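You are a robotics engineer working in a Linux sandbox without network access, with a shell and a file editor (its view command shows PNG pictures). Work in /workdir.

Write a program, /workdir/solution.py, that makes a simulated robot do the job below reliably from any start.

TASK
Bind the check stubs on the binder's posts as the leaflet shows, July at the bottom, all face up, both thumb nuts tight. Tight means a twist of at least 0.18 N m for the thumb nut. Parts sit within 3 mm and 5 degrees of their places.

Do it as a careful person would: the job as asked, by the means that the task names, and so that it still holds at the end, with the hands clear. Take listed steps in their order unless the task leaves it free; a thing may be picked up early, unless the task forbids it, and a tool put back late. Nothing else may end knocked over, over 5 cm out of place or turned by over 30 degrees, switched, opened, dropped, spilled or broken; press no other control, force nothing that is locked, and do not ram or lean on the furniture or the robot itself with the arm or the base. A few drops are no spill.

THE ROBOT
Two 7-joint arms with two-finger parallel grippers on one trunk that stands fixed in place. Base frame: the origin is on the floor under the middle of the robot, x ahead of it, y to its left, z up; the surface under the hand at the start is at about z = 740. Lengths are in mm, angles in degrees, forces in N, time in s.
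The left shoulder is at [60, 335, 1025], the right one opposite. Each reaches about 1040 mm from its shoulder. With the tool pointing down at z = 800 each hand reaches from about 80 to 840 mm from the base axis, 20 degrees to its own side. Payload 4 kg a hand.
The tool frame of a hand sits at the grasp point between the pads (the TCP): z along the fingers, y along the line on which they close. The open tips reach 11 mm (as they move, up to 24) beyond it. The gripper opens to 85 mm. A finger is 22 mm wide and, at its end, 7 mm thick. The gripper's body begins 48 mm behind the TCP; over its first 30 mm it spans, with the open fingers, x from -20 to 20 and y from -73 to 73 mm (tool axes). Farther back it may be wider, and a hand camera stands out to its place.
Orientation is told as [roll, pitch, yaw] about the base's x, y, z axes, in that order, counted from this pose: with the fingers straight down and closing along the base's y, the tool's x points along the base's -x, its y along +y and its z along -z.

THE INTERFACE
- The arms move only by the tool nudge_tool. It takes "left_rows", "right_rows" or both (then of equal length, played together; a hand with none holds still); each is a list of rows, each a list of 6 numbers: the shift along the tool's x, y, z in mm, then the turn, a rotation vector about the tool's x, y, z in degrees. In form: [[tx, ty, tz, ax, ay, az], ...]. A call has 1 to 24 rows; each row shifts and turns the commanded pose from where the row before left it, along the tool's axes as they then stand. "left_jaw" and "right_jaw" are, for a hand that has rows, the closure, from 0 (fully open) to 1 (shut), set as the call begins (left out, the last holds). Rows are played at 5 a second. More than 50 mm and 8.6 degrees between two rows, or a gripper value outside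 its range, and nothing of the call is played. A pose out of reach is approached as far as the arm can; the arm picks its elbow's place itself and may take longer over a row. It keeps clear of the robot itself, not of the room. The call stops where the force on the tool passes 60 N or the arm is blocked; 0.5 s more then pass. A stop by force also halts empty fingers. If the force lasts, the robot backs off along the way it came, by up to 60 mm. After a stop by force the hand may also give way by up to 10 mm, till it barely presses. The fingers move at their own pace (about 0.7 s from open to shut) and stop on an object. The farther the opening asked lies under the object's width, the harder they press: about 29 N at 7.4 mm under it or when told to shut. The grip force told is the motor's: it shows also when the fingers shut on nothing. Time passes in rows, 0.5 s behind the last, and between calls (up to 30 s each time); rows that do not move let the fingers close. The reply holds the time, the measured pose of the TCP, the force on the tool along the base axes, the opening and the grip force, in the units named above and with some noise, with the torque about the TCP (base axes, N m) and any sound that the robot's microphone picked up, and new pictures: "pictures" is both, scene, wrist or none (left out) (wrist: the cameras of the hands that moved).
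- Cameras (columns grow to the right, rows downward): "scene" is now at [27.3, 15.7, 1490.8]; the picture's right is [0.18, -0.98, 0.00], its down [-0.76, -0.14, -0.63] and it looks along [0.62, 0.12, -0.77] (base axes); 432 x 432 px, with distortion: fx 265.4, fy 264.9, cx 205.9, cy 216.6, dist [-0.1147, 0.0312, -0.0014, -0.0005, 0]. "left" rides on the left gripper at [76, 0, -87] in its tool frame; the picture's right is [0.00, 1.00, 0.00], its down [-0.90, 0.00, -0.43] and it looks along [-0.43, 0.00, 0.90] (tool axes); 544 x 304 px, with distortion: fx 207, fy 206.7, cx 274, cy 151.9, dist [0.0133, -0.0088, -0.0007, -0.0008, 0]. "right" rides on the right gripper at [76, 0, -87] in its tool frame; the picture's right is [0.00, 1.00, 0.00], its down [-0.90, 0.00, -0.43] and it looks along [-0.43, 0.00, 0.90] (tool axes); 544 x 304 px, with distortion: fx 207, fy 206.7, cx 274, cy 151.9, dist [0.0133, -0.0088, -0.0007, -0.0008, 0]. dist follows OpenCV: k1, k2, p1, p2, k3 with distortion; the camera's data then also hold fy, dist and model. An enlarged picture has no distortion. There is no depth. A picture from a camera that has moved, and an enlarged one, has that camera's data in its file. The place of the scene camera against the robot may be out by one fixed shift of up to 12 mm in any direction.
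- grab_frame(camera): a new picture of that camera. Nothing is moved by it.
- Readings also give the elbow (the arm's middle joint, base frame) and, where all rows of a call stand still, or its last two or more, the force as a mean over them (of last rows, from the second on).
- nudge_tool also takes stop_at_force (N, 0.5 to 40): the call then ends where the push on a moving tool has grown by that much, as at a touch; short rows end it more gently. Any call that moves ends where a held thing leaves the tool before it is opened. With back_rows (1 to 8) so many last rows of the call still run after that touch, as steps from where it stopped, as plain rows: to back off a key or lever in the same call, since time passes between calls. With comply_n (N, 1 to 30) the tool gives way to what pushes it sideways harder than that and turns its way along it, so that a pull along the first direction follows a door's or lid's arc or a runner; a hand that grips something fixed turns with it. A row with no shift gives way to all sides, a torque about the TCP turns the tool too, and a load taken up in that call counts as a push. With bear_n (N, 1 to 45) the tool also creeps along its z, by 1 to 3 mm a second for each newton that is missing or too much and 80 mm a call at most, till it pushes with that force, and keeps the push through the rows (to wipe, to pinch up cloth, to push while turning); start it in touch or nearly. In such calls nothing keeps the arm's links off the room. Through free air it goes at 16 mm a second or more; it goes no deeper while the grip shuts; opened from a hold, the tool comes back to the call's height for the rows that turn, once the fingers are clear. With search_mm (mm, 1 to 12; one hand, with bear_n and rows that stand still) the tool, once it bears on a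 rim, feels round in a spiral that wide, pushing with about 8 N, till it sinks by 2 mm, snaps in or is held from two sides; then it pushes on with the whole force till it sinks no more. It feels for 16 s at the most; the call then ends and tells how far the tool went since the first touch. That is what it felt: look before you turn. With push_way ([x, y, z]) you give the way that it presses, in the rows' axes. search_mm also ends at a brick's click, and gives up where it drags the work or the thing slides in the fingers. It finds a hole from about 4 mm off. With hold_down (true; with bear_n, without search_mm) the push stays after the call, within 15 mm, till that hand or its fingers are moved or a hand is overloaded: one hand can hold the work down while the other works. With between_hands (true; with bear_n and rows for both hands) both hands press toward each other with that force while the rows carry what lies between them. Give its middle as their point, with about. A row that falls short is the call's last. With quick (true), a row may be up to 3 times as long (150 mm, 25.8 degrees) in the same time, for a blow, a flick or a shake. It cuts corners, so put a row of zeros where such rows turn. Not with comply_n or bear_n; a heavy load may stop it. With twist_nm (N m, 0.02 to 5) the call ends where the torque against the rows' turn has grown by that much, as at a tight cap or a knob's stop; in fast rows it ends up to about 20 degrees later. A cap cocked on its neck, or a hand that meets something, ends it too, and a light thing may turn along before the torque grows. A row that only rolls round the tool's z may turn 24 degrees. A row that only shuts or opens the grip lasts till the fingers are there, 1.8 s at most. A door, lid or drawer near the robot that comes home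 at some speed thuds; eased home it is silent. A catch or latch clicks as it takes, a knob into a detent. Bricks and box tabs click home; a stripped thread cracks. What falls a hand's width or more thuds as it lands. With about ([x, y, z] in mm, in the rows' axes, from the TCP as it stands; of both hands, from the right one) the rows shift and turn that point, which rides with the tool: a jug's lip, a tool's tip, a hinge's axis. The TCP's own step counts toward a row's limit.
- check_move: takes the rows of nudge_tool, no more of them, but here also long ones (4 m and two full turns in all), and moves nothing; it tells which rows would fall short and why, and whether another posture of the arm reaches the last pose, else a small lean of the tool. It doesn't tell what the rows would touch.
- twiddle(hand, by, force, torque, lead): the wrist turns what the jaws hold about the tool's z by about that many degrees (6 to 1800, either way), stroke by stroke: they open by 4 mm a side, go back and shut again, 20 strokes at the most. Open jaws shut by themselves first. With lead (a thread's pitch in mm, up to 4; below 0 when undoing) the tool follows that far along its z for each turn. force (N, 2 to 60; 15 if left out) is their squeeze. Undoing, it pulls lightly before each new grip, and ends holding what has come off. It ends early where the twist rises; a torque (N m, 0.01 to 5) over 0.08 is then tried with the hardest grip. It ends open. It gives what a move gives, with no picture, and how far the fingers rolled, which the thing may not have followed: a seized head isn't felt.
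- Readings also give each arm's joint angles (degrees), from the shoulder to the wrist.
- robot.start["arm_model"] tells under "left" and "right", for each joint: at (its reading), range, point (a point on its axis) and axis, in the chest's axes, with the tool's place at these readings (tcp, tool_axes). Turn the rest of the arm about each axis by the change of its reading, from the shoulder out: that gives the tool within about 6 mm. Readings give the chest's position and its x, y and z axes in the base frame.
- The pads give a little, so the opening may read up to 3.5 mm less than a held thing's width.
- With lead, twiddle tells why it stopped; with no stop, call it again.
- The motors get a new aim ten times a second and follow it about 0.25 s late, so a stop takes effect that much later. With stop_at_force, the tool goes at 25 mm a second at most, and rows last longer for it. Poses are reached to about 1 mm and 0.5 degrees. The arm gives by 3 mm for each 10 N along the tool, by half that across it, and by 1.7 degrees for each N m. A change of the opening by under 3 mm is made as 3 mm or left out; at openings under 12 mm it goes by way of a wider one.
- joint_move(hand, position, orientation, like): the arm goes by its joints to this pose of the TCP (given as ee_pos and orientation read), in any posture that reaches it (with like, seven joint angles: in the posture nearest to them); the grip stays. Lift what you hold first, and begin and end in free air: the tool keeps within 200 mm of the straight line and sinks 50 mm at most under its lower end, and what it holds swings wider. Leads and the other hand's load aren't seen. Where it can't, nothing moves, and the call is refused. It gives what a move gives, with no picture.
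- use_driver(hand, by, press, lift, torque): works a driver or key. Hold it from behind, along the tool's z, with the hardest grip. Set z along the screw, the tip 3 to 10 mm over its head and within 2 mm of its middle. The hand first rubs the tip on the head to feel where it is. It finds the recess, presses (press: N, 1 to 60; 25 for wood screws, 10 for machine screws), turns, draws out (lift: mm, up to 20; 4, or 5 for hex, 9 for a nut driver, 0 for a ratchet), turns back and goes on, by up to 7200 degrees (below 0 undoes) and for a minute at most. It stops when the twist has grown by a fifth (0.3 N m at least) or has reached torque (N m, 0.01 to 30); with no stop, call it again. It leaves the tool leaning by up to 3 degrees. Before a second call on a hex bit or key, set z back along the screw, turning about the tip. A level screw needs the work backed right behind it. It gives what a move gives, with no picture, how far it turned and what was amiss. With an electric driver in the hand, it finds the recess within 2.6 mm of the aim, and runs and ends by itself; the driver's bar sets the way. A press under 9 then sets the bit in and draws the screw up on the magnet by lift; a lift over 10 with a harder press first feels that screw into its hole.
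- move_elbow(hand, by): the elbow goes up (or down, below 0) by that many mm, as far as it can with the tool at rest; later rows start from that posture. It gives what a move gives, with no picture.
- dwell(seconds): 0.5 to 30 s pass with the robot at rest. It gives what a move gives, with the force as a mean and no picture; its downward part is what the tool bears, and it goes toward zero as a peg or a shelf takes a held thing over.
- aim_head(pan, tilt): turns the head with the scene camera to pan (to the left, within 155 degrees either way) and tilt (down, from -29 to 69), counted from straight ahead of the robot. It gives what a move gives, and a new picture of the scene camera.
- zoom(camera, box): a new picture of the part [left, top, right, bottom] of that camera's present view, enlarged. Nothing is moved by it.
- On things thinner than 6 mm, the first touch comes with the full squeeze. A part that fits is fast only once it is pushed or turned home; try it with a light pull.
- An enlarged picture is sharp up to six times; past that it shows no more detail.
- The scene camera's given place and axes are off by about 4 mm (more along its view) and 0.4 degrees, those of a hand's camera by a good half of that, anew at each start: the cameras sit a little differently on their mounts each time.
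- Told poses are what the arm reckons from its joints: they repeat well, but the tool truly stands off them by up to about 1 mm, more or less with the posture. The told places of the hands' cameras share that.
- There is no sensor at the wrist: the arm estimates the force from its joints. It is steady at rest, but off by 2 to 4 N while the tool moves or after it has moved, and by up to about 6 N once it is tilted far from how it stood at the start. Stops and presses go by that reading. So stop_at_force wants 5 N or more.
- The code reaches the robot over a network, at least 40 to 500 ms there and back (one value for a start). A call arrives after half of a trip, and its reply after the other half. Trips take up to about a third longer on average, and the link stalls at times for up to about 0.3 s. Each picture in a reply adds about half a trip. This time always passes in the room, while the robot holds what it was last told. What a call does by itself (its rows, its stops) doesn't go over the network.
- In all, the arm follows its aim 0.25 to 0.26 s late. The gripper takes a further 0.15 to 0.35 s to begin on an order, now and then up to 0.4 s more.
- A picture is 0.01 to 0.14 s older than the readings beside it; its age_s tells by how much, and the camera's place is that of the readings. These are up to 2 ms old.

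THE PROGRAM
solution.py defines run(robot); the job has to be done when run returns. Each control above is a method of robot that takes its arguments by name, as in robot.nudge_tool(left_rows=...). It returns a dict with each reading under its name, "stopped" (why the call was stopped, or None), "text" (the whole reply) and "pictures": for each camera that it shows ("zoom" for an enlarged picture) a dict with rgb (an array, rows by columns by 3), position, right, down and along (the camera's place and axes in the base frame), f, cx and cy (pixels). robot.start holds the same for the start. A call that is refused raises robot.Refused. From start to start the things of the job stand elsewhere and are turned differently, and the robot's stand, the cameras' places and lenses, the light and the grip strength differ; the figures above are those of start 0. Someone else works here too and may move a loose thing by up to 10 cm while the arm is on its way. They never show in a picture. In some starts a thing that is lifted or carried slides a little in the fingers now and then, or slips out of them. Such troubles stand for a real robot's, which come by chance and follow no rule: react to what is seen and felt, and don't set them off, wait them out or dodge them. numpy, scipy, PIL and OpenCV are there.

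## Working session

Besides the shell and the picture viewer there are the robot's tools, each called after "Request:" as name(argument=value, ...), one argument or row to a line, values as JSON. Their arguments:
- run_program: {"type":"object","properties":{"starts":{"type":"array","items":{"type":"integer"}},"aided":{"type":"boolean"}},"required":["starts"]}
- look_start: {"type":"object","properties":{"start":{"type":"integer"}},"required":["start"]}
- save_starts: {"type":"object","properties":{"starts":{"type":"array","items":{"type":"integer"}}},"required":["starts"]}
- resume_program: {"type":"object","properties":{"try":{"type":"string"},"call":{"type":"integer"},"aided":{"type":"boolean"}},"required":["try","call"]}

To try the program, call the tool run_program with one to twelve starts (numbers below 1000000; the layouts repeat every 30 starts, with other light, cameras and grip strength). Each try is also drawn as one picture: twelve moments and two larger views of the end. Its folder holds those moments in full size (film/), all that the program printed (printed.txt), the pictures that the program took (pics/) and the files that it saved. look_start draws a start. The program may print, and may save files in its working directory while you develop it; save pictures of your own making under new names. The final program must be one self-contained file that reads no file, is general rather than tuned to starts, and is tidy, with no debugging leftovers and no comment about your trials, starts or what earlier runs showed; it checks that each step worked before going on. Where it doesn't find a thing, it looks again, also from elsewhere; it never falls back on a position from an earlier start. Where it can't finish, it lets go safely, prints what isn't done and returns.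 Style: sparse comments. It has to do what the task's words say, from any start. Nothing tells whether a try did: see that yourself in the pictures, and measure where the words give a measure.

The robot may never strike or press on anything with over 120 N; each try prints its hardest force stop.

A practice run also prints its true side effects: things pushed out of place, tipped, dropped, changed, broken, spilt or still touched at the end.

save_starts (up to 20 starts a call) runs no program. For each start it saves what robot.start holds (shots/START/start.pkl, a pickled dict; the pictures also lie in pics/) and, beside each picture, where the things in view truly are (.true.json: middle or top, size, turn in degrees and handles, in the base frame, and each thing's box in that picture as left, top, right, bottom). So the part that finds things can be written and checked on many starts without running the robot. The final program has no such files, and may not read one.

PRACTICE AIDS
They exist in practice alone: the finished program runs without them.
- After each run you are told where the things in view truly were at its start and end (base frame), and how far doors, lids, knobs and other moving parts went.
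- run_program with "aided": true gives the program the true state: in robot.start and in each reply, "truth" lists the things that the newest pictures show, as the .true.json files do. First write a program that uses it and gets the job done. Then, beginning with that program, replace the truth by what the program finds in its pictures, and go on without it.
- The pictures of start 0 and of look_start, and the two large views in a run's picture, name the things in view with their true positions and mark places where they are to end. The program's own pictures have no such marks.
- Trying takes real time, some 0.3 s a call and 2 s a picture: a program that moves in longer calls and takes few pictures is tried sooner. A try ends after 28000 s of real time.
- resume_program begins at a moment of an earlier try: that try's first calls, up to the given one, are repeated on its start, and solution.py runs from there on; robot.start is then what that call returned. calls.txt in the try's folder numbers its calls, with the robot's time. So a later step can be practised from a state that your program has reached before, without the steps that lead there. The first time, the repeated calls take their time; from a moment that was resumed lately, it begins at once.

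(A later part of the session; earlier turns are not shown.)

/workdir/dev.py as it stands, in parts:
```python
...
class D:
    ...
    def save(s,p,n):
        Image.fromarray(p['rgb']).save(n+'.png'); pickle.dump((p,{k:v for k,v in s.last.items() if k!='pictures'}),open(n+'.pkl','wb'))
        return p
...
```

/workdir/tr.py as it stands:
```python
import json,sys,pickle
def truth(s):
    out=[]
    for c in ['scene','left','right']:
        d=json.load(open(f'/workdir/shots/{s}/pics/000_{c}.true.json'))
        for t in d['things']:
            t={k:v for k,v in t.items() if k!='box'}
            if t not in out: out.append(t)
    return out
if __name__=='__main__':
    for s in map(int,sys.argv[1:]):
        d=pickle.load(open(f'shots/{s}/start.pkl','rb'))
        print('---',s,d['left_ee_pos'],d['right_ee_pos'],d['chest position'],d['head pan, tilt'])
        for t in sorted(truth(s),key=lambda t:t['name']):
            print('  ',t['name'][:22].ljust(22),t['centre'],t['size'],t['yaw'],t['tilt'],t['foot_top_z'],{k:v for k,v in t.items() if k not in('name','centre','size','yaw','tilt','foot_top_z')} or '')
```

```bash
cd /workdir && cat stub_plain.py; cat stub_resume.py; cat resume.py | head -80; cat m.py
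```

```text
import sys; sys.path.insert(0,'/workdir')
import core
def run(robot):
    job=core.Job(robot)
    import builtins
    def p(*a):
        builtins.print(*a); core.note(job,'PRINT',*a)
    core.print=p
    try:
        job.run()
    except (core.Trouble, robot.Refused) as trouble:
        job.give_up(trouble)
import sys; sys.path.insert(0,'/workdir')
import resume
CASES={494:('064_start351',3),503:('064_start372',3)}
def run(robot):
    t=robot.nudge_tool(left_rows=[[0]*6])['t']
    resume.go(robot,*CASES[min(CASES,key=lambda k:abs(k+1.5-t))])
"""dev only: rebuild the job's state inside a resumed try"""
import core, glob, pickle, builtins, re, numpy as np
from core import *
from tr import truth
class Proxy:
    def __init__(s,robot):
        s._r=robot; s.start=robot.nudge_tool(left_rows=[[0]*6],right_rows=[[0]*6],pictures='both')
    def __getattr__(s,k): return getattr(s._r,k)
def view(run,n):
    p,fix,_=pickle.load(open(glob.glob(f'/workdir/runs/{run}/v{n:03d}_*.pkl')[0],'rb')); return View(p,fix)
def go(robot,run,k,count=1):
    j=Job(Proxy(robot)); s=int(run.split('start')[1])
    def p(*a): builtins.print(*a); core.note(j,'PRINT',*a)
    core.print=p
    L=open(f'/workdir/runs/{run}/log.txt').read()
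    first=int(re.search(r' survey .* v(\d+)',L)[1]); v=view(run,first)
    j.leaflet=find_leaflet(v); j.binder=find_binder(v,j.leaflet,j.stack); j.survey(v,True)
    parts=[(x,None) for x in j.sheets]+list(zip(j.washers,POSTS))+list(zip(j.nuts,POSTS))
    for part,post in parts[:k]: j.done.append(part); j.lifted.add(part); j.stack=j.stack.plus(part,post)
    j.lifted.add(parts[k][0])
    if k>=9: j.before_rings=view(run,int(re.search(r' survey .* v(\d+)',L[L.index(' rings '):])[1]))
    for h in j.hands: h.move(h.raised(h.aim,CRUISE+60))
    cal=[[float(x) for x in c.split()] for c in re.findall(r' calib \[([^\]]*)\]',L)]
    for h,c in zip(j.hands,(cal[0],cal[-1])): h.fix=twist(c[:6]); h.home()
    j.binder=level(*cal[-1][6:8],POST_TOP,cal[-1][8])
    j.scene_shift=shift(*[float(x) for x in re.search(r' scene \[([^\]]*)\]',L)[1].split()])
    j.spots={}
    for part,post in parts[k:k+count]: j.mount(part,post); p('MOUNTED',part.name)
    j.park()
import sys,glob
from mont import mont
d=glob.glob(f'/workdir/runs/{sys.argv[1]}')[0]
fs=[glob.glob(f'{d}/v{int(n):03d}_*.jpg')[0] if n.isdigit() else f'{d}/{n}' for n in sys.argv[4:]]
mont(fs,int(sys.argv[2]),scale=float(sys.argv[3]))
```

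```bash
cd /workdir && cat > endshots.py <<'E'
import glob,sys
from PIL import Image, ImageDraw
runs=sorted(glob.glob(f'/workdir/runs/{sys.argv[1]}_start*'))
if len(sys.argv)>2: runs=[r for r in runs if r.split('start')[1] in sys.argv[2:]]
W=400
tiles=[]
for r in runs:
    z=sorted(glob.glob(r+'/pics/*_zoom.png'),key=lambda f:int(f.split('/')[-1].split('_')[0]))
    im=Image.open(z[-3]).convert('RGB'); im.thumbnail((W,W))
    t=Image.new('RGB',(W,300)); im.thumbnail((W,300)); t.paste(im,(0,0)); ImageDraw.Draw(t).text((4,4),r.split('start')[1],fill=(255,255,0)); tiles.append(t)
c=4; rows=(len(tiles)+c-1)//c
o=Image.new('RGB',(W*c,300*rows))
for i,t in enumerate(tiles): o.paste(t,(W*(i%c),300*(i//c)))
o.save('/workdir/pics/ends.png')
E
python3 endshots.py 067
```

```text
(no output)
```

View /workdir/pics/ends.png

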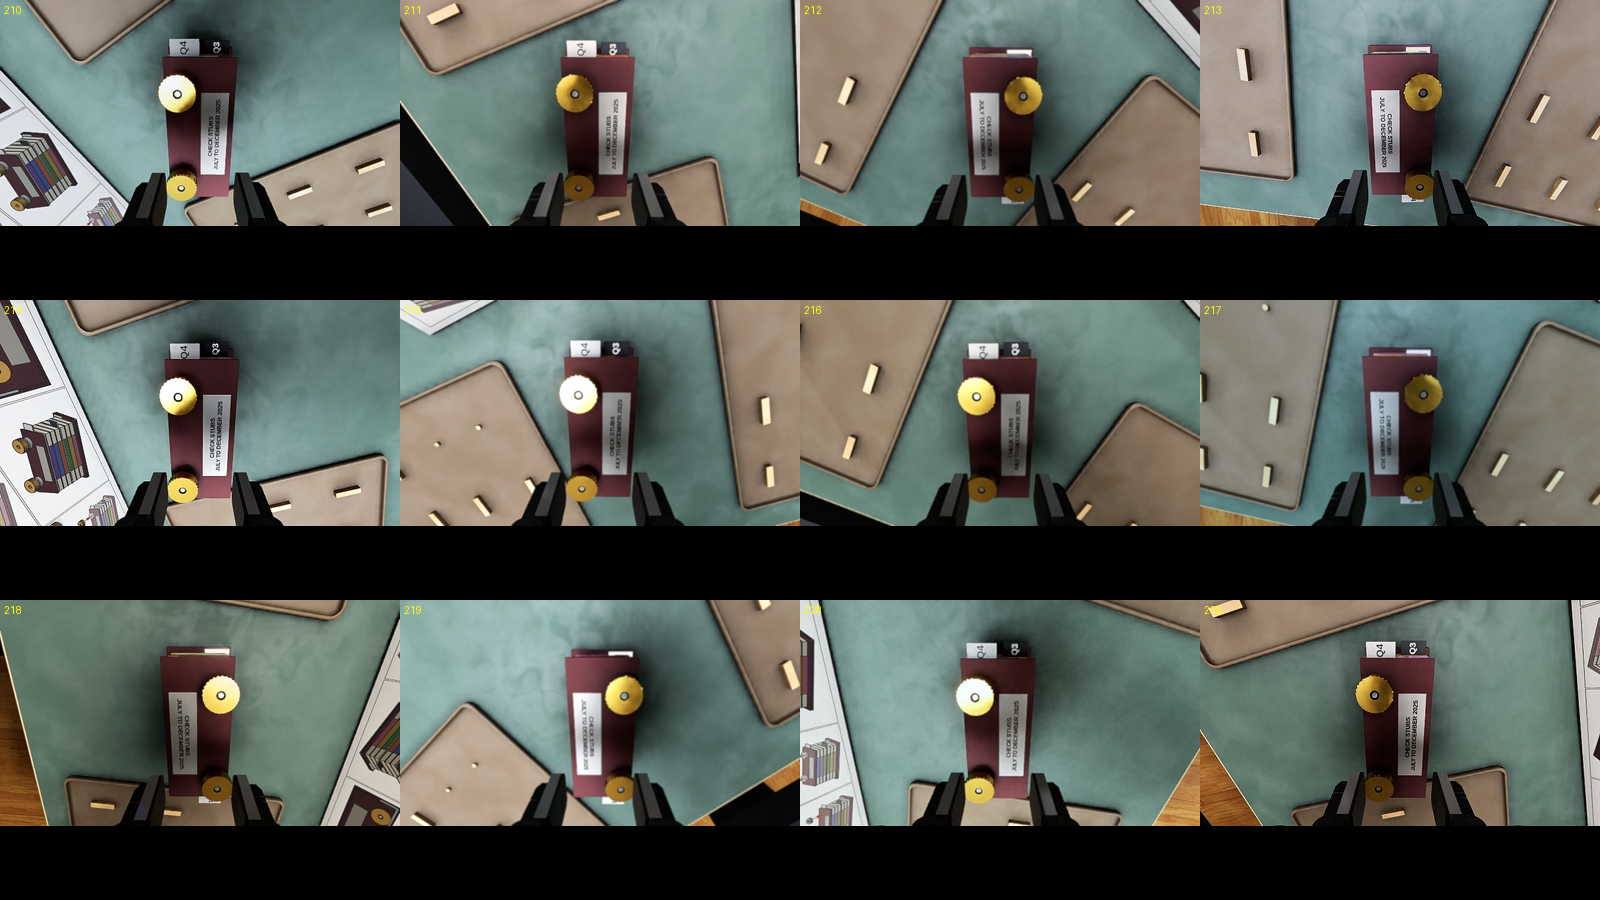

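Request:
run_program(
  starts=[220,221,222,223,224,225,226,227,229],
  aided=false,
)

```text
start 220: the program ran to its end; ended at 1114 s after 642 calls; force stops 0; side effects: none; picture: runs/068_start220/film.png
truly, at the start (base frame, mm): binder back middle [520.0, -6.0, 790.0], turned -78.0 degrees; july stub bundle middle [507.0, -341.0, 757.0], turned -91.0 degrees; august stub bundle middle [422.0, 351.0, 757.0], turned -95.0 degrees; september stub bundle middle [424.0, -182.0, 757.0], turned -95.0 degrees; third quarter divider middle [501.0, 184.0, 753.0], turned -92.0 degrees; october stub bundle middle [514.0, 344.0, 757.0], turned -94.0 degrees; november stub bundle middle [416.0, -335.0, 757.0], turned -94.0 degrees; december stub bundle middle [410.0, 198.0, 757.0], turned -98.0 degrees; fourth quarter divider middle [516.0, -193.0, 753.0], turned -91.0 degrees; binder cover middle [605.0, 337.0, 754.0], turned -95.0 degrees; post washer middle [666.0, 226.0, 743.0], turned -137.0 degrees; post washer middle [701.0, 311.0, 743.0], turned 101.0 degrees; thumb nut middle [614.0, -138.0, 751.0], turned -35.0 degrees; thumb nut middle [581.0, -286.0, 751.0], turned 68.0 degrees; right stub tray middle [512.0, -267.0, 746.0], turned -93.0 degrees; left stub tray middle [507.0, 264.0, 746.0], turned -95.0 degrees
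truly, at the end (base frame, mm): binder back middle [522.0, -6.0, 790.0], turned -81.0 degrees; july stub bundle middle [521.0, -7.0, 753.0], turned -81.0 degrees; august stub bundle middle [522.0, -5.0, 764.0], turned -81.0 degrees; september stub bundle middle [521.0, -6.0, 775.0], turned -81.0 degrees; third quarter divider middle [522.0, -12.0, 781.0], turned -81.0 degrees; october stub bundle middle [522.0, -5.0, 788.0], turned -82.0 degrees; november stub bundle middle [521.0, -6.0, 799.0], turned -82.0 degrees; december stub bundle middle [521.0, -6.0, 810.0], turned -81.0 degrees; fourth quarter divider middle [523.0, -12.0, 816.0], turned -81.0 degrees; binder cover middle [521.0, -6.0, 819.0], turned -81.0 degrees; post washer middle [543.0, -43.0, 824.0], turned -169.0 degrees; post washer middle [531.0, 36.0, 824.0], turned 68.0 degrees; thumb nut middle [543.0, -43.0, 834.0], turned -176.0 degrees; thumb nut middle [531.0, 36.0, 834.0], turned 1.0 degrees; right stub tray middle [512.0, -267.0, 746.0], turned -93.0 degrees; left stub tray middle [507.0, 264.0, 746.0], turned -95.0 degrees

start 221: the program ran to its end; ended at 1131 s after 640 calls; force stops 0; side effects: none; picture: runs/068_start221/film.png
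truly, at the start (base frame, mm): binder back middle [549.0, 59.0, 790.0], turned -96.0 degrees; july stub bundle middle [566.0, -326.0, 757.0], turned -93.0 degrees; august stub bundle middle [470.0, 387.0, 757.0], turned -89.0 degrees; september stub bundle middle [489.0, -164.0, 757.0], turned -97.0 degrees; third quarter divider middle [564.0, 228.0, 753.0], turned -86.0 degrees; october stub bundle middle [562.0, 388.0, 757.0], turned -88.0 degrees; november stub bundle middle [475.0, -318.0, 757.0], turned -96.0 degrees; december stub bundle middle [472.0, 233.0, 757.0], turned -92.0 degrees; fourth quarter divider middle [581.0, -179.0, 753.0], turned -93.0 degrees; binder cover middle [654.0, 389.0, 754.0], turned -89.0 degrees; post washer middle [691.0, 243.0, 747.0], turned 95.0 degrees; post washer middle [780.0, 324.0, 743.0], turned -145.0 degrees; thumb nut middle [714.0, -166.0, 751.0], turned -50.0 degrees; thumb nut middle [643.0, -244.0, 751.0], turned -124.0 degrees; right stub tray middle [574.0, -253.0, 746.0], turned -95.0 degrees; left stub tray middle [563.0, 308.0, 746.0], turned -89.0 degrees
truly, at the end (base frame, mm): binder back middle [551.0, 60.0, 790.0], turned -97.0 degrees; july stub bundle middle [551.0, 60.0, 753.0], turned -97.0 degrees; august stub bundle middle [551.0, 60.0, 764.0], turned -97.0 degrees; september stub bundle middle [552.0, 60.0, 775.0], turned -97.0 degrees; third quarter divider middle [550.0, 55.0, 781.0], turned -97.0 degrees; october stub bundle middle [551.0, 61.0, 788.0], turned -97.0 degrees; november stub bundle middle [551.0, 60.0, 799.0], turned -97.0 degrees; december stub bundle middle [551.0, 61.0, 810.0], turned -97.0 degrees; fourth quarter divider middle [550.0, 55.0, 816.0], turned -97.0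 degrees; binder cover middle [550.0, 60.0, 819.0], turned -97.0 degrees; post washer middle [572.0, 98.0, 824.0], turned 78.0 degrees; post washer middle [562.0, 19.0, 824.0], turned 179.0 degrees; thumb nut middle [562.0, 19.0, 834.0], turned -151.0 degrees; thumb nut middle [572.0, 98.0, 834.0], turned 171.0 degrees; left stub tray middle [563.0, 308.0, 746.0], turned -89.0 degrees; right stub tray middle [574.0, -253.0, 746.0], turned -95.0 degrees

start 222: the program ran to its end; ended at 1172 s after 584 calls; force stops 0; side effects: none; picture: runs/068_start222/film.png
truly, at the start (base frame, mm): binder back middle [481.0, 83.0, 790.0], turned 173.0 degrees; july stub bundle middle [467.0, -264.0, 757.0], turned -91.0 degrees; august stub bundle middle [367.0, 393.0, 757.0], turned -88.0 degrees; september stub bundle middle [383.0, -105.0, 757.0], turned -95.0 degrees; third quarter divider middle [465.0, 236.0, 753.0], turned -85.0 degrees; october stub bundle middle [459.0, 396.0, 757.0], turned -87.0 degrees; november stub bundle middle [375.0, -259.0, 757.0], turned -94.0 degrees; december stub bundle middle [373.0, 239.0, 757.0], turned -91.0 degrees; fourth quarter divider middle [474.0, -116.0, 753.0], turned -91.0 degrees; binder cover middle [551.0, 399.0, 754.0], turned -88.0 degrees; post washer middle [563.0, 326.0, 747.0], turned 84.0 degrees; post washer middle [586.0, 229.0, 747.0], turned 6.0 degrees; thumb nut middle [600.0, -164.0, 751.0], turned -34.0 degrees; thumb nut middle [561.0, -257.0, 751.0], turned -18.0 degrees; left stub tray middle [462.0, 316.0, 746.0], turned -88.0 degrees; right stub tray middle [471.0, -190.0, 746.0], turned -93.0 degrees
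truly, at the end (base frame, mm): binder back middle [483.0, 81.0, 790.0], turned 171.0 degrees; july stub bundle middle [483.0, 82.0, 753.0], turned 171.0 degrees; august stub bundle middle [483.0, 81.0, 764.0], turned 171.0 degrees; september stub bundle middle [482.0, 82.0, 775.0], turned 171.0 degrees; third quarter divider middle [478.0, 83.0, 781.0], turned 170.0 degrees; october stub bundle middle [484.0, 82.0, 788.0], turned 171.0 degrees; november stub bundle middle [483.0, 82.0, 799.0], turned 171.0 degrees; december stub bundle middle [483.0, 82.0, 810.0], turned 171.0 degrees; fourth quarter divider middle [477.0, 83.0, 816.0], turned 171.0 degrees; binder cover middle [483.0, 82.0, 819.0], turned 171.0 degrees; post washer middle [441.0, 72.0, 824.0], turned 46.0 degrees; post washer middle [520.0, 59.0, 824.0], turned -13.0 degrees; thumb nut middle [441.0, 72.0, 834.0], turned -153.0 degrees; thumb nut middle [520.0, 59.0, 834.0], turned -96.0 degrees; left stub tray middle [462.0, 316.0, 746.0], turned -88.0 degrees; right stub tray middle [471.0, -190.0, 746.0], turned -93.0 degrees

start 223: the program ran to its end; ended at 1346 s after 709 calls; force stops 0; side effects: none; picture: runs/068_start223/film.png
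truly, at the start (base frame, mm): binder back middle [449.0, -85.0, 790.0], turned -78.0 degrees; july stub bundle middle [471.0, -451.0, 757.0], turned -86.0 degrees; august stub bundle middle [378.0, 250.0, 757.0], turned -90.0 degrees; september stub bundle middle [373.0, -300.0, 757.0], turned -90.0 degrees; third quarter divider middle [470.0, 90.0, 753.0], turned -87.0 degrees; october stub bundle middle [470.0, 250.0, 757.0], turned -89.0 degrees; november stub bundle middle [379.0, -454.0, 757.0], turned -89.0 degrees; december stub bundle middle [378.0, 96.0, 757.0], turned -93.0 degrees; fourth quarter divider middle [466.0, -303.0, 753.0], turned -86.0 degrees; binder cover middle [562.0, 250.0, 754.0], turned -90.0 degrees; post washer middle [605.0, 204.0, 747.0], turned 59.0 degrees; post washer middle [631.0, 115.0, 743.0], turned 55.0 degrees; thumb nut middle [592.0, -345.0, 751.0], turned -140.0 degrees; thumb nut middle [540.0, -485.0, 751.0], turned -75.0 degrees; left stub tray middle [470.0, 170.0, 746.0], turned -90.0 degrees; binder leaflet middle [772.0, -77.0, 873.0], turned -89.0 degrees
truly, at the end (base frame, mm): binder back middle [452.0, -85.0, 790.0], turned -82.0 degrees; july stub bundle middle [451.0, -85.0, 753.0], turned -82.0 degrees; august stub bundle middle [452.0, -85.0, 764.0], turned -82.0 degrees; september stub bundle middle [451.0, -85.0, 775.0], turned -82.0 degrees; third quarter divider middle [452.0, -91.0, 781.0], turned -82.0 degrees; october stub bundle middle [452.0, -86.0, 788.0], turned -82.0 degrees; november stub bundle middle [451.0, -85.0, 799.0], turned -82.0 degrees; december stub bundle middle [451.0, -86.0, 810.0], turned -82.0 degrees; fourth quarter divider middle [452.0, -92.0, 816.0], turned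 -82.0 degrees; binder cover middle [451.0, -85.0, 819.0], turned -82.0 degrees; post washer middle [462.0, -44.0, 824.0], turned 32.0 degrees; post washer middle [473.0, -123.0, 824.0], turned 24.0 degrees; thumb nut middle [473.0, -123.0, 834.0], turned 90.0 degrees; thumb nut middle [462.0, -44.0, 834.0], turned -146.0 degrees; right stub tray middle [468.0, -377.0, 746.0], turned -88.0 degrees; left stub tray middle [470.0, 170.0, 746.0], turned -90.0 degrees

start 224: the program ran to its end; ended at 1199 s after 678 calls; force stops 0; side effects: none; picture: runs/068_start224/film.png
truly, at the start (base frame, mm): binder back middle [551.0, 65.0, 790.0], turned 5.0 degrees; july stub bundle middle [567.0, -286.0, 757.0], turned -93.0 degrees; august stub bundle middle [478.0, 400.0, 757.0], turned -90.0 degrees; september stub bundle middle [489.0, -125.0, 757.0], turned -97.0 degrees; third quarter divider middle [570.0, 240.0, 753.0], turned -87.0 degrees; october stub bundle middle [570.0, 400.0, 757.0], turned -89.0 degrees; november stub bundle middle [476.0, -279.0, 757.0], turned -96.0 degrees; december stub bundle middle [478.0, 246.0, 757.0], turned -93.0 degrees; fourth quarter divider middle [580.0, -139.0, 753.0], turned -93.0 degrees; binder cover middle [662.0, 400.0, 754.0], turned -90.0 degrees; post washer middle [733.0, 380.0, 743.0], turned -82.0 degrees; post washer middle [645.0, 198.0, 747.0], turned -164.0 degrees; thumb nut middle [698.0, -125.0, 751.0], turned 19.0 degrees; thumb nut middle [647.0, -253.0, 751.0], turned 141.0 degrees; right stub tray middle [574.0, -213.0, 746.0], turned -95.0 degrees; left stub tray middle [570.0, 320.0, 746.0], turned -90.0 degrees
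truly, at the end (base frame, mm): binder back middle [554.0, 66.0, 790.0], turned 5.0 degrees; july stub bundle middle [554.0, 66.0, 753.0], turned 5.0 degrees; august stub bundle middle [554.0, 66.0, 764.0], turned 5.0 degrees; september stub bundle middle [554.0, 65.0, 775.0], turned 5.0 degrees; third quarter divider middle [560.0, 66.0, 781.0], turned 5.0 degrees; october stub bundle middle [554.0, 66.0, 788.0], turned 5.0 degrees; november stub bundle middle [554.0, 66.0, 799.0], turned 5.0 degrees; december stub bundle middle [553.0, 65.0, 810.0], turned 4.0 degrees; fourth quarter divider middle [560.0, 66.0, 816.0], turned 5.0 degrees; binder cover middle [554.0, 65.0, 819.0], turned 5.0 degrees; post washer middle [513.0, 78.0, 824.0], turned 179.0 degrees; thumb nut middle [592.0, 85.0, 834.0], turned -143.0 degrees; thumb nut middle [513.0, 79.0, 834.0], turned 86.0 degrees; left stub tray middle [570.0, 320.0, 746.0], turned -90.0 degrees; right stub tray middle [574.0, -213.0, 746.0], turned -95.0 degrees

start 225: the program ran to its end; ended at 1166 s after 649 calls; force stops 0; side effects: none; picture: runs/068_start225/film.png
truly, at the start (base frame, mm): binder back middle [448.0, -125.0, 790.0], turned -146.0 degrees; july stub bundle middle [463.0, -469.0, 757.0], turned -89.0 degrees; august stub bundle middle [378.0, 250.0, 757.0], turned -90.0 degrees; september stub bundle middle [375.0, -313.0, 757.0], turned -93.0 degrees; third quarter divider middle [470.0, 90.0, 753.0], turned -87.0 degrees; october stub bundle middle [470.0, 250.0, 757.0], turned -89.0 degrees; november stub bundle middle [371.0, -467.0, 757.0], turned -92.0 degrees; december stub bundle middle [378.0, 96.0, 757.0], turned -93.0 degrees; fourth quarter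 divider middle [467.0, -321.0, 753.0], turned -89.0 degrees; binder cover middle [562.0, 250.0, 754.0], turned -90.0 degrees; post washer middle [655.0, 240.0, 743.0], turned -14.0 degrees; post washer middle [569.0, 54.0, 747.0], turned 76.0 degrees; thumb nut middle [570.0, -318.0, 751.0], turned 99.0 degrees; thumb nut middle [580.0, -409.0, 751.0], turned 151.0 degrees; right stub tray middle [465.0, -395.0, 746.0], turned -91.0 degrees; left stub tray middle [470.0, 170.0, 746.0], turned -90.0 degrees
truly, at the end (base frame, mm): binder back middle [448.0, -124.0, 790.0], turned -148.0 degrees; july stub bundle middle [448.0, -123.0, 753.0], turned -149.0 degrees; august stub bundle middle [447.0, -123.0, 764.0], turned -149.0 degrees; september stub bundle middle [448.0, -123.0, 775.0], turned -149.0 degrees; third quarter divider middle [443.0, -126.0, 781.0], turned -149.0 degrees; october stub bundle middle [448.0, -123.0, 788.0], turned -149.0 degrees; november stub bundle middle [448.0, -124.0, 799.0], turned -149.0 degrees; december stub bundle middle [448.0, -124.0, 810.0], turned -149.0 degrees; fourth quarter divider middle [443.0, -127.0, 816.0], turned -148.0 degrees; binder cover middle [448.0, -124.0, 819.0], turned -149.0 degrees; post washer middle [490.0, -116.0, 824.0], turned 55.0 degrees; thumb nut middle [490.0, -116.0, 834.0], turned -2.0 degrees; thumb nut middle [422.0, -158.0, 834.0], turned 3.0 degrees; right stub tray middle [465.0, -395.0, 746.0], turned -91.0 degrees; left stub tray middle [470.0, 170.0, 746.0], turned -90.0 degrees

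start 226: the program ran to its end; ended at 1257 s after 695 calls; force stops 0; side effects: none; picture: runs/068_start226/film.png
truly, at the start (base frame, mm): binder back middle [570.0, -114.0, 790.0], turned 103.0 degrees; july stub bundle middle [520.0, -444.0, 757.0], turned -88.0 degrees; august stub bundle middle [428.0, 250.0, 757.0], turned -90.0 degrees; september stub bundle middle [428.0, -290.0, 757.0], turned -92.0 degrees; third quarter divider middle [520.0, 90.0, 753.0], turned -87.0 degrees; october stub bundle middle [520.0, 250.0, 757.0], turned -89.0 degrees; november stub bundle middle [428.0, -444.0, 757.0], turned -91.0 degrees; december stub bundle middle [428.0, 96.0, 757.0], turned -93.0 degrees; fourth quarter divider middle [520.0, -296.0, 753.0], turned -88.0 degrees; binder cover middle [612.0, 250.0, 754.0], turned -90.0 degrees; post washer middle [703.0, 200.0, 743.0], turned 49.0 degrees; post washer middle [687.0, 102.0, 743.0], turned 122.0 degrees; thumb nut middle [640.0, -388.0, 751.0], turned -73.0 degrees; thumb nut middle [635.0, -445.0, 751.0], turned 64.0 degrees; left stub tray middle [520.0, 170.0, 746.0], turned -90.0 degrees; right stub tray middle [520.0, -370.0, 746.0], turned -90.0 degrees
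truly, at the end (base frame, mm): binder back middle [571.0, -113.0, 790.0], turned 101.0 degrees; july stub bundle middle [571.0, -112.0, 753.0], turned 101.0 degrees; august stub bundle middle [571.0, -113.0, 764.0], turned 101.0 degrees; september stub bundle middle [571.0, -113.0, 775.0], turned 101.0 degrees; third quarter divider middle [570.0, -107.0, 781.0], turned 100.0 degrees; october stub bundle middle [570.0, -113.0, 788.0], turned 100.0 degrees; november stub bundle middle [571.0, -113.0, 799.0], turned 101.0 degrees; december stub bundle middle [570.0, -113.0, 810.0], turned 101.0 degrees; fourth quarter divider middle [570.0, -107.0, 816.0], turned 101.0 degrees; binder cover middle [571.0, -113.0, 819.0], turned 100.0 degrees; post washer middle [548.0, -76.0, 824.0], turned 20.0 degrees; post washer middle [563.0, -155.0, 824.0], turned 86.0 degrees; thumb nut middle [547.0, -76.0, 834.0], turned 151.0 degrees; thumb nut middle [562.0, -155.0, 834.0], turned -9.0 degrees; right stub tray middle [520.0, -370.0, 746.0], turned -90.0 degrees

start 227: the program ran to its end; ended at 1428 s after 617 calls; force stops 0; side effects: none; picture: runs/068_start227/film.png
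truly, at the start (base frame, mm): binder back middle [502.0, 54.0, 790.0], turned 46.0 degrees; july stub bundle middle [500.0, -296.0, 757.0], turned -93.0 degrees; august stub bundle middle [428.0, 400.0, 757.0], turned -90.0 degrees; september stub bundle middle [422.0, -134.0, 757.0], turned -97.0 degrees; third quarter divider middle [520.0, 240.0, 753.0], turned -87.0 degrees; october stub bundle middle [520.0, 400.0, 757.0], turned -89.0 degrees; november stub bundle middle [408.0, -287.0, 757.0], turned -96.0 degrees; december stub bundle middle [428.0, 246.0, 757.0], turned -93.0 degrees; fourth quarter divider middle [513.0, -148.0, 753.0], turned -93.0 degrees; binder cover middle [612.0, 400.0, 754.0], turned -90.0 degrees; post washer middle [636.0, 237.0, 747.0], turned 31.0 degrees; post washer middle [691.0, 265.0, 743.0], turned 55.0 degrees; thumb nut middle [644.0, -140.0, 751.0], turned 44.0 degrees; thumb nut middle [580.0, -206.0, 751.0], turned 21.0 degrees; right stub tray middle [506.0, -222.0, 746.0], turned -95.0 degrees; left stub tray middle [520.0, 320.0, 746.0], turned -90.0 degrees
truly, at the end (base frame, mm): binder back middle [503.0, 54.0, 790.0], turned 44.0 degrees; july stub bundle middle [502.0, 54.0, 753.0], turned 43.0 degrees; august stub bundle middle [503.0, 54.0, 764.0], turned 44.0 degrees; september stub bundle middle [503.0, 54.0, 775.0], turned 44.0 degrees; third quarter divider middle [507.0, 58.0, 781.0], turned 44.0 degrees; october stub bundle middle [503.0, 54.0, 788.0], turned 44.0 degrees; november stub bundle middle [503.0, 54.0, 799.0], turned 44.0 degrees; december stub bundle middle [503.0, 54.0, 810.0], turned 44.0 degrees; fourth quarter divider middle [507.0, 58.0, 816.0], turned 44.0 degrees; binder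 cover middle [503.0, 54.0, 819.0], turned 44.0 degrees; post washer middle [520.0, 93.0, 824.0], turned 15.0 degrees; post washer middle [463.0, 37.0, 824.0], turned 17.0 degrees; thumb nut middle [520.0, 93.0, 834.0], turned -114.0 degrees; thumb nut middle [463.0, 38.0, 834.0], turned -47.0 degrees; left stub tray middle [520.0, 320.0, 746.0], turned -90.0 degrees; right stub tray middle [506.0, -222.0, 746.0], turned -95.0 degrees
Trying again: no grip on the thumb nut

start 229: the program ran to its end; ended at 1151 s after 645 calls; force stops 0; side effects: none; picture: runs/068_start229/film.png
truly, at the start (base frame, mm): binder back middle [417.0, 53.0, 790.0], turned 3.0 degrees; july stub bundle middle [414.0, -316.0, 757.0], turned -85.0 degrees; august stub bundle middle [329.0, 399.0, 757.0], turned -91.0 degrees; september stub bundle middle [312.0, -168.0, 757.0], turned -89.0 degrees; third quarter divider middle [419.0, 238.0, 753.0], turned -88.0 degrees; october stub bundle middle [421.0, 398.0, 757.0], turned -90.0 degrees; november stub bundle middle [322.0, -322.0, 757.0], turned -88.0 degrees; december stub bundle middle [326.0, 246.0, 757.0], turned -94.0 degrees; fourth quarter divider middle [405.0, -169.0, 753.0], turned -85.0 degrees; binder cover middle [513.0, 396.0, 754.0], turned -91.0 degrees; post washer middle [548.0, 276.0, 747.0], turned -79.0 degrees; post washer middle [518.0, 181.0, 747.0], turned 103.0 degrees; thumb nut middle [527.0, -141.0, 751.0], turned -102.0 degrees; thumb nut middle [510.0, -233.0, 751.0], turned -42.0 degrees; right stub tray middle [409.0, -242.0, 746.0], turned -87.0 degrees; left stub tray middle [420.0, 318.0, 746.0], turned -91.0 degrees
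truly, at the end (base frame, mm): binder back middle [418.0, 54.0, 790.0], turned 2.0 degrees; july stub bundle middle [417.0, 55.0, 753.0], turned 2.0 degrees; august stub bundle middle [418.0, 55.0, 764.0], turned 2.0 degrees; september stub bundle middle [417.0, 54.0, 775.0], turned 2.0 degrees; third quarter divider middle [423.0, 55.0, 781.0], turned 2.0 degrees; october stub bundle middle [418.0, 55.0, 788.0], turned 2.0 degrees; november stub bundle middle [417.0, 54.0, 799.0], turned 2.0 degrees; december stub bundle middle [417.0, 55.0, 810.0], turned 2.0 degrees; fourth quarter divider middle [423.0, 54.0, 816.0], turned 2.0 degrees; binder cover middle [417.0, 54.0, 819.0], turned 3.0 degrees; post washer middle [457.0, 71.0, 824.0], turned -107.0 degrees; post washer middle [377.0, 68.0, 824.0], turned 75.0 degrees; thumb nut middle [457.0, 72.0, 834.0], turned 145.0 degrees; thumb nut middle [377.0, 69.0, 834.0], turned -87.0 degrees; left stub tray middle [420.0, 318.0, 746.0], turned -91.0 degrees; right stub tray middle [409.0, -242.0, 746.0], turned -87.0 degrees
```

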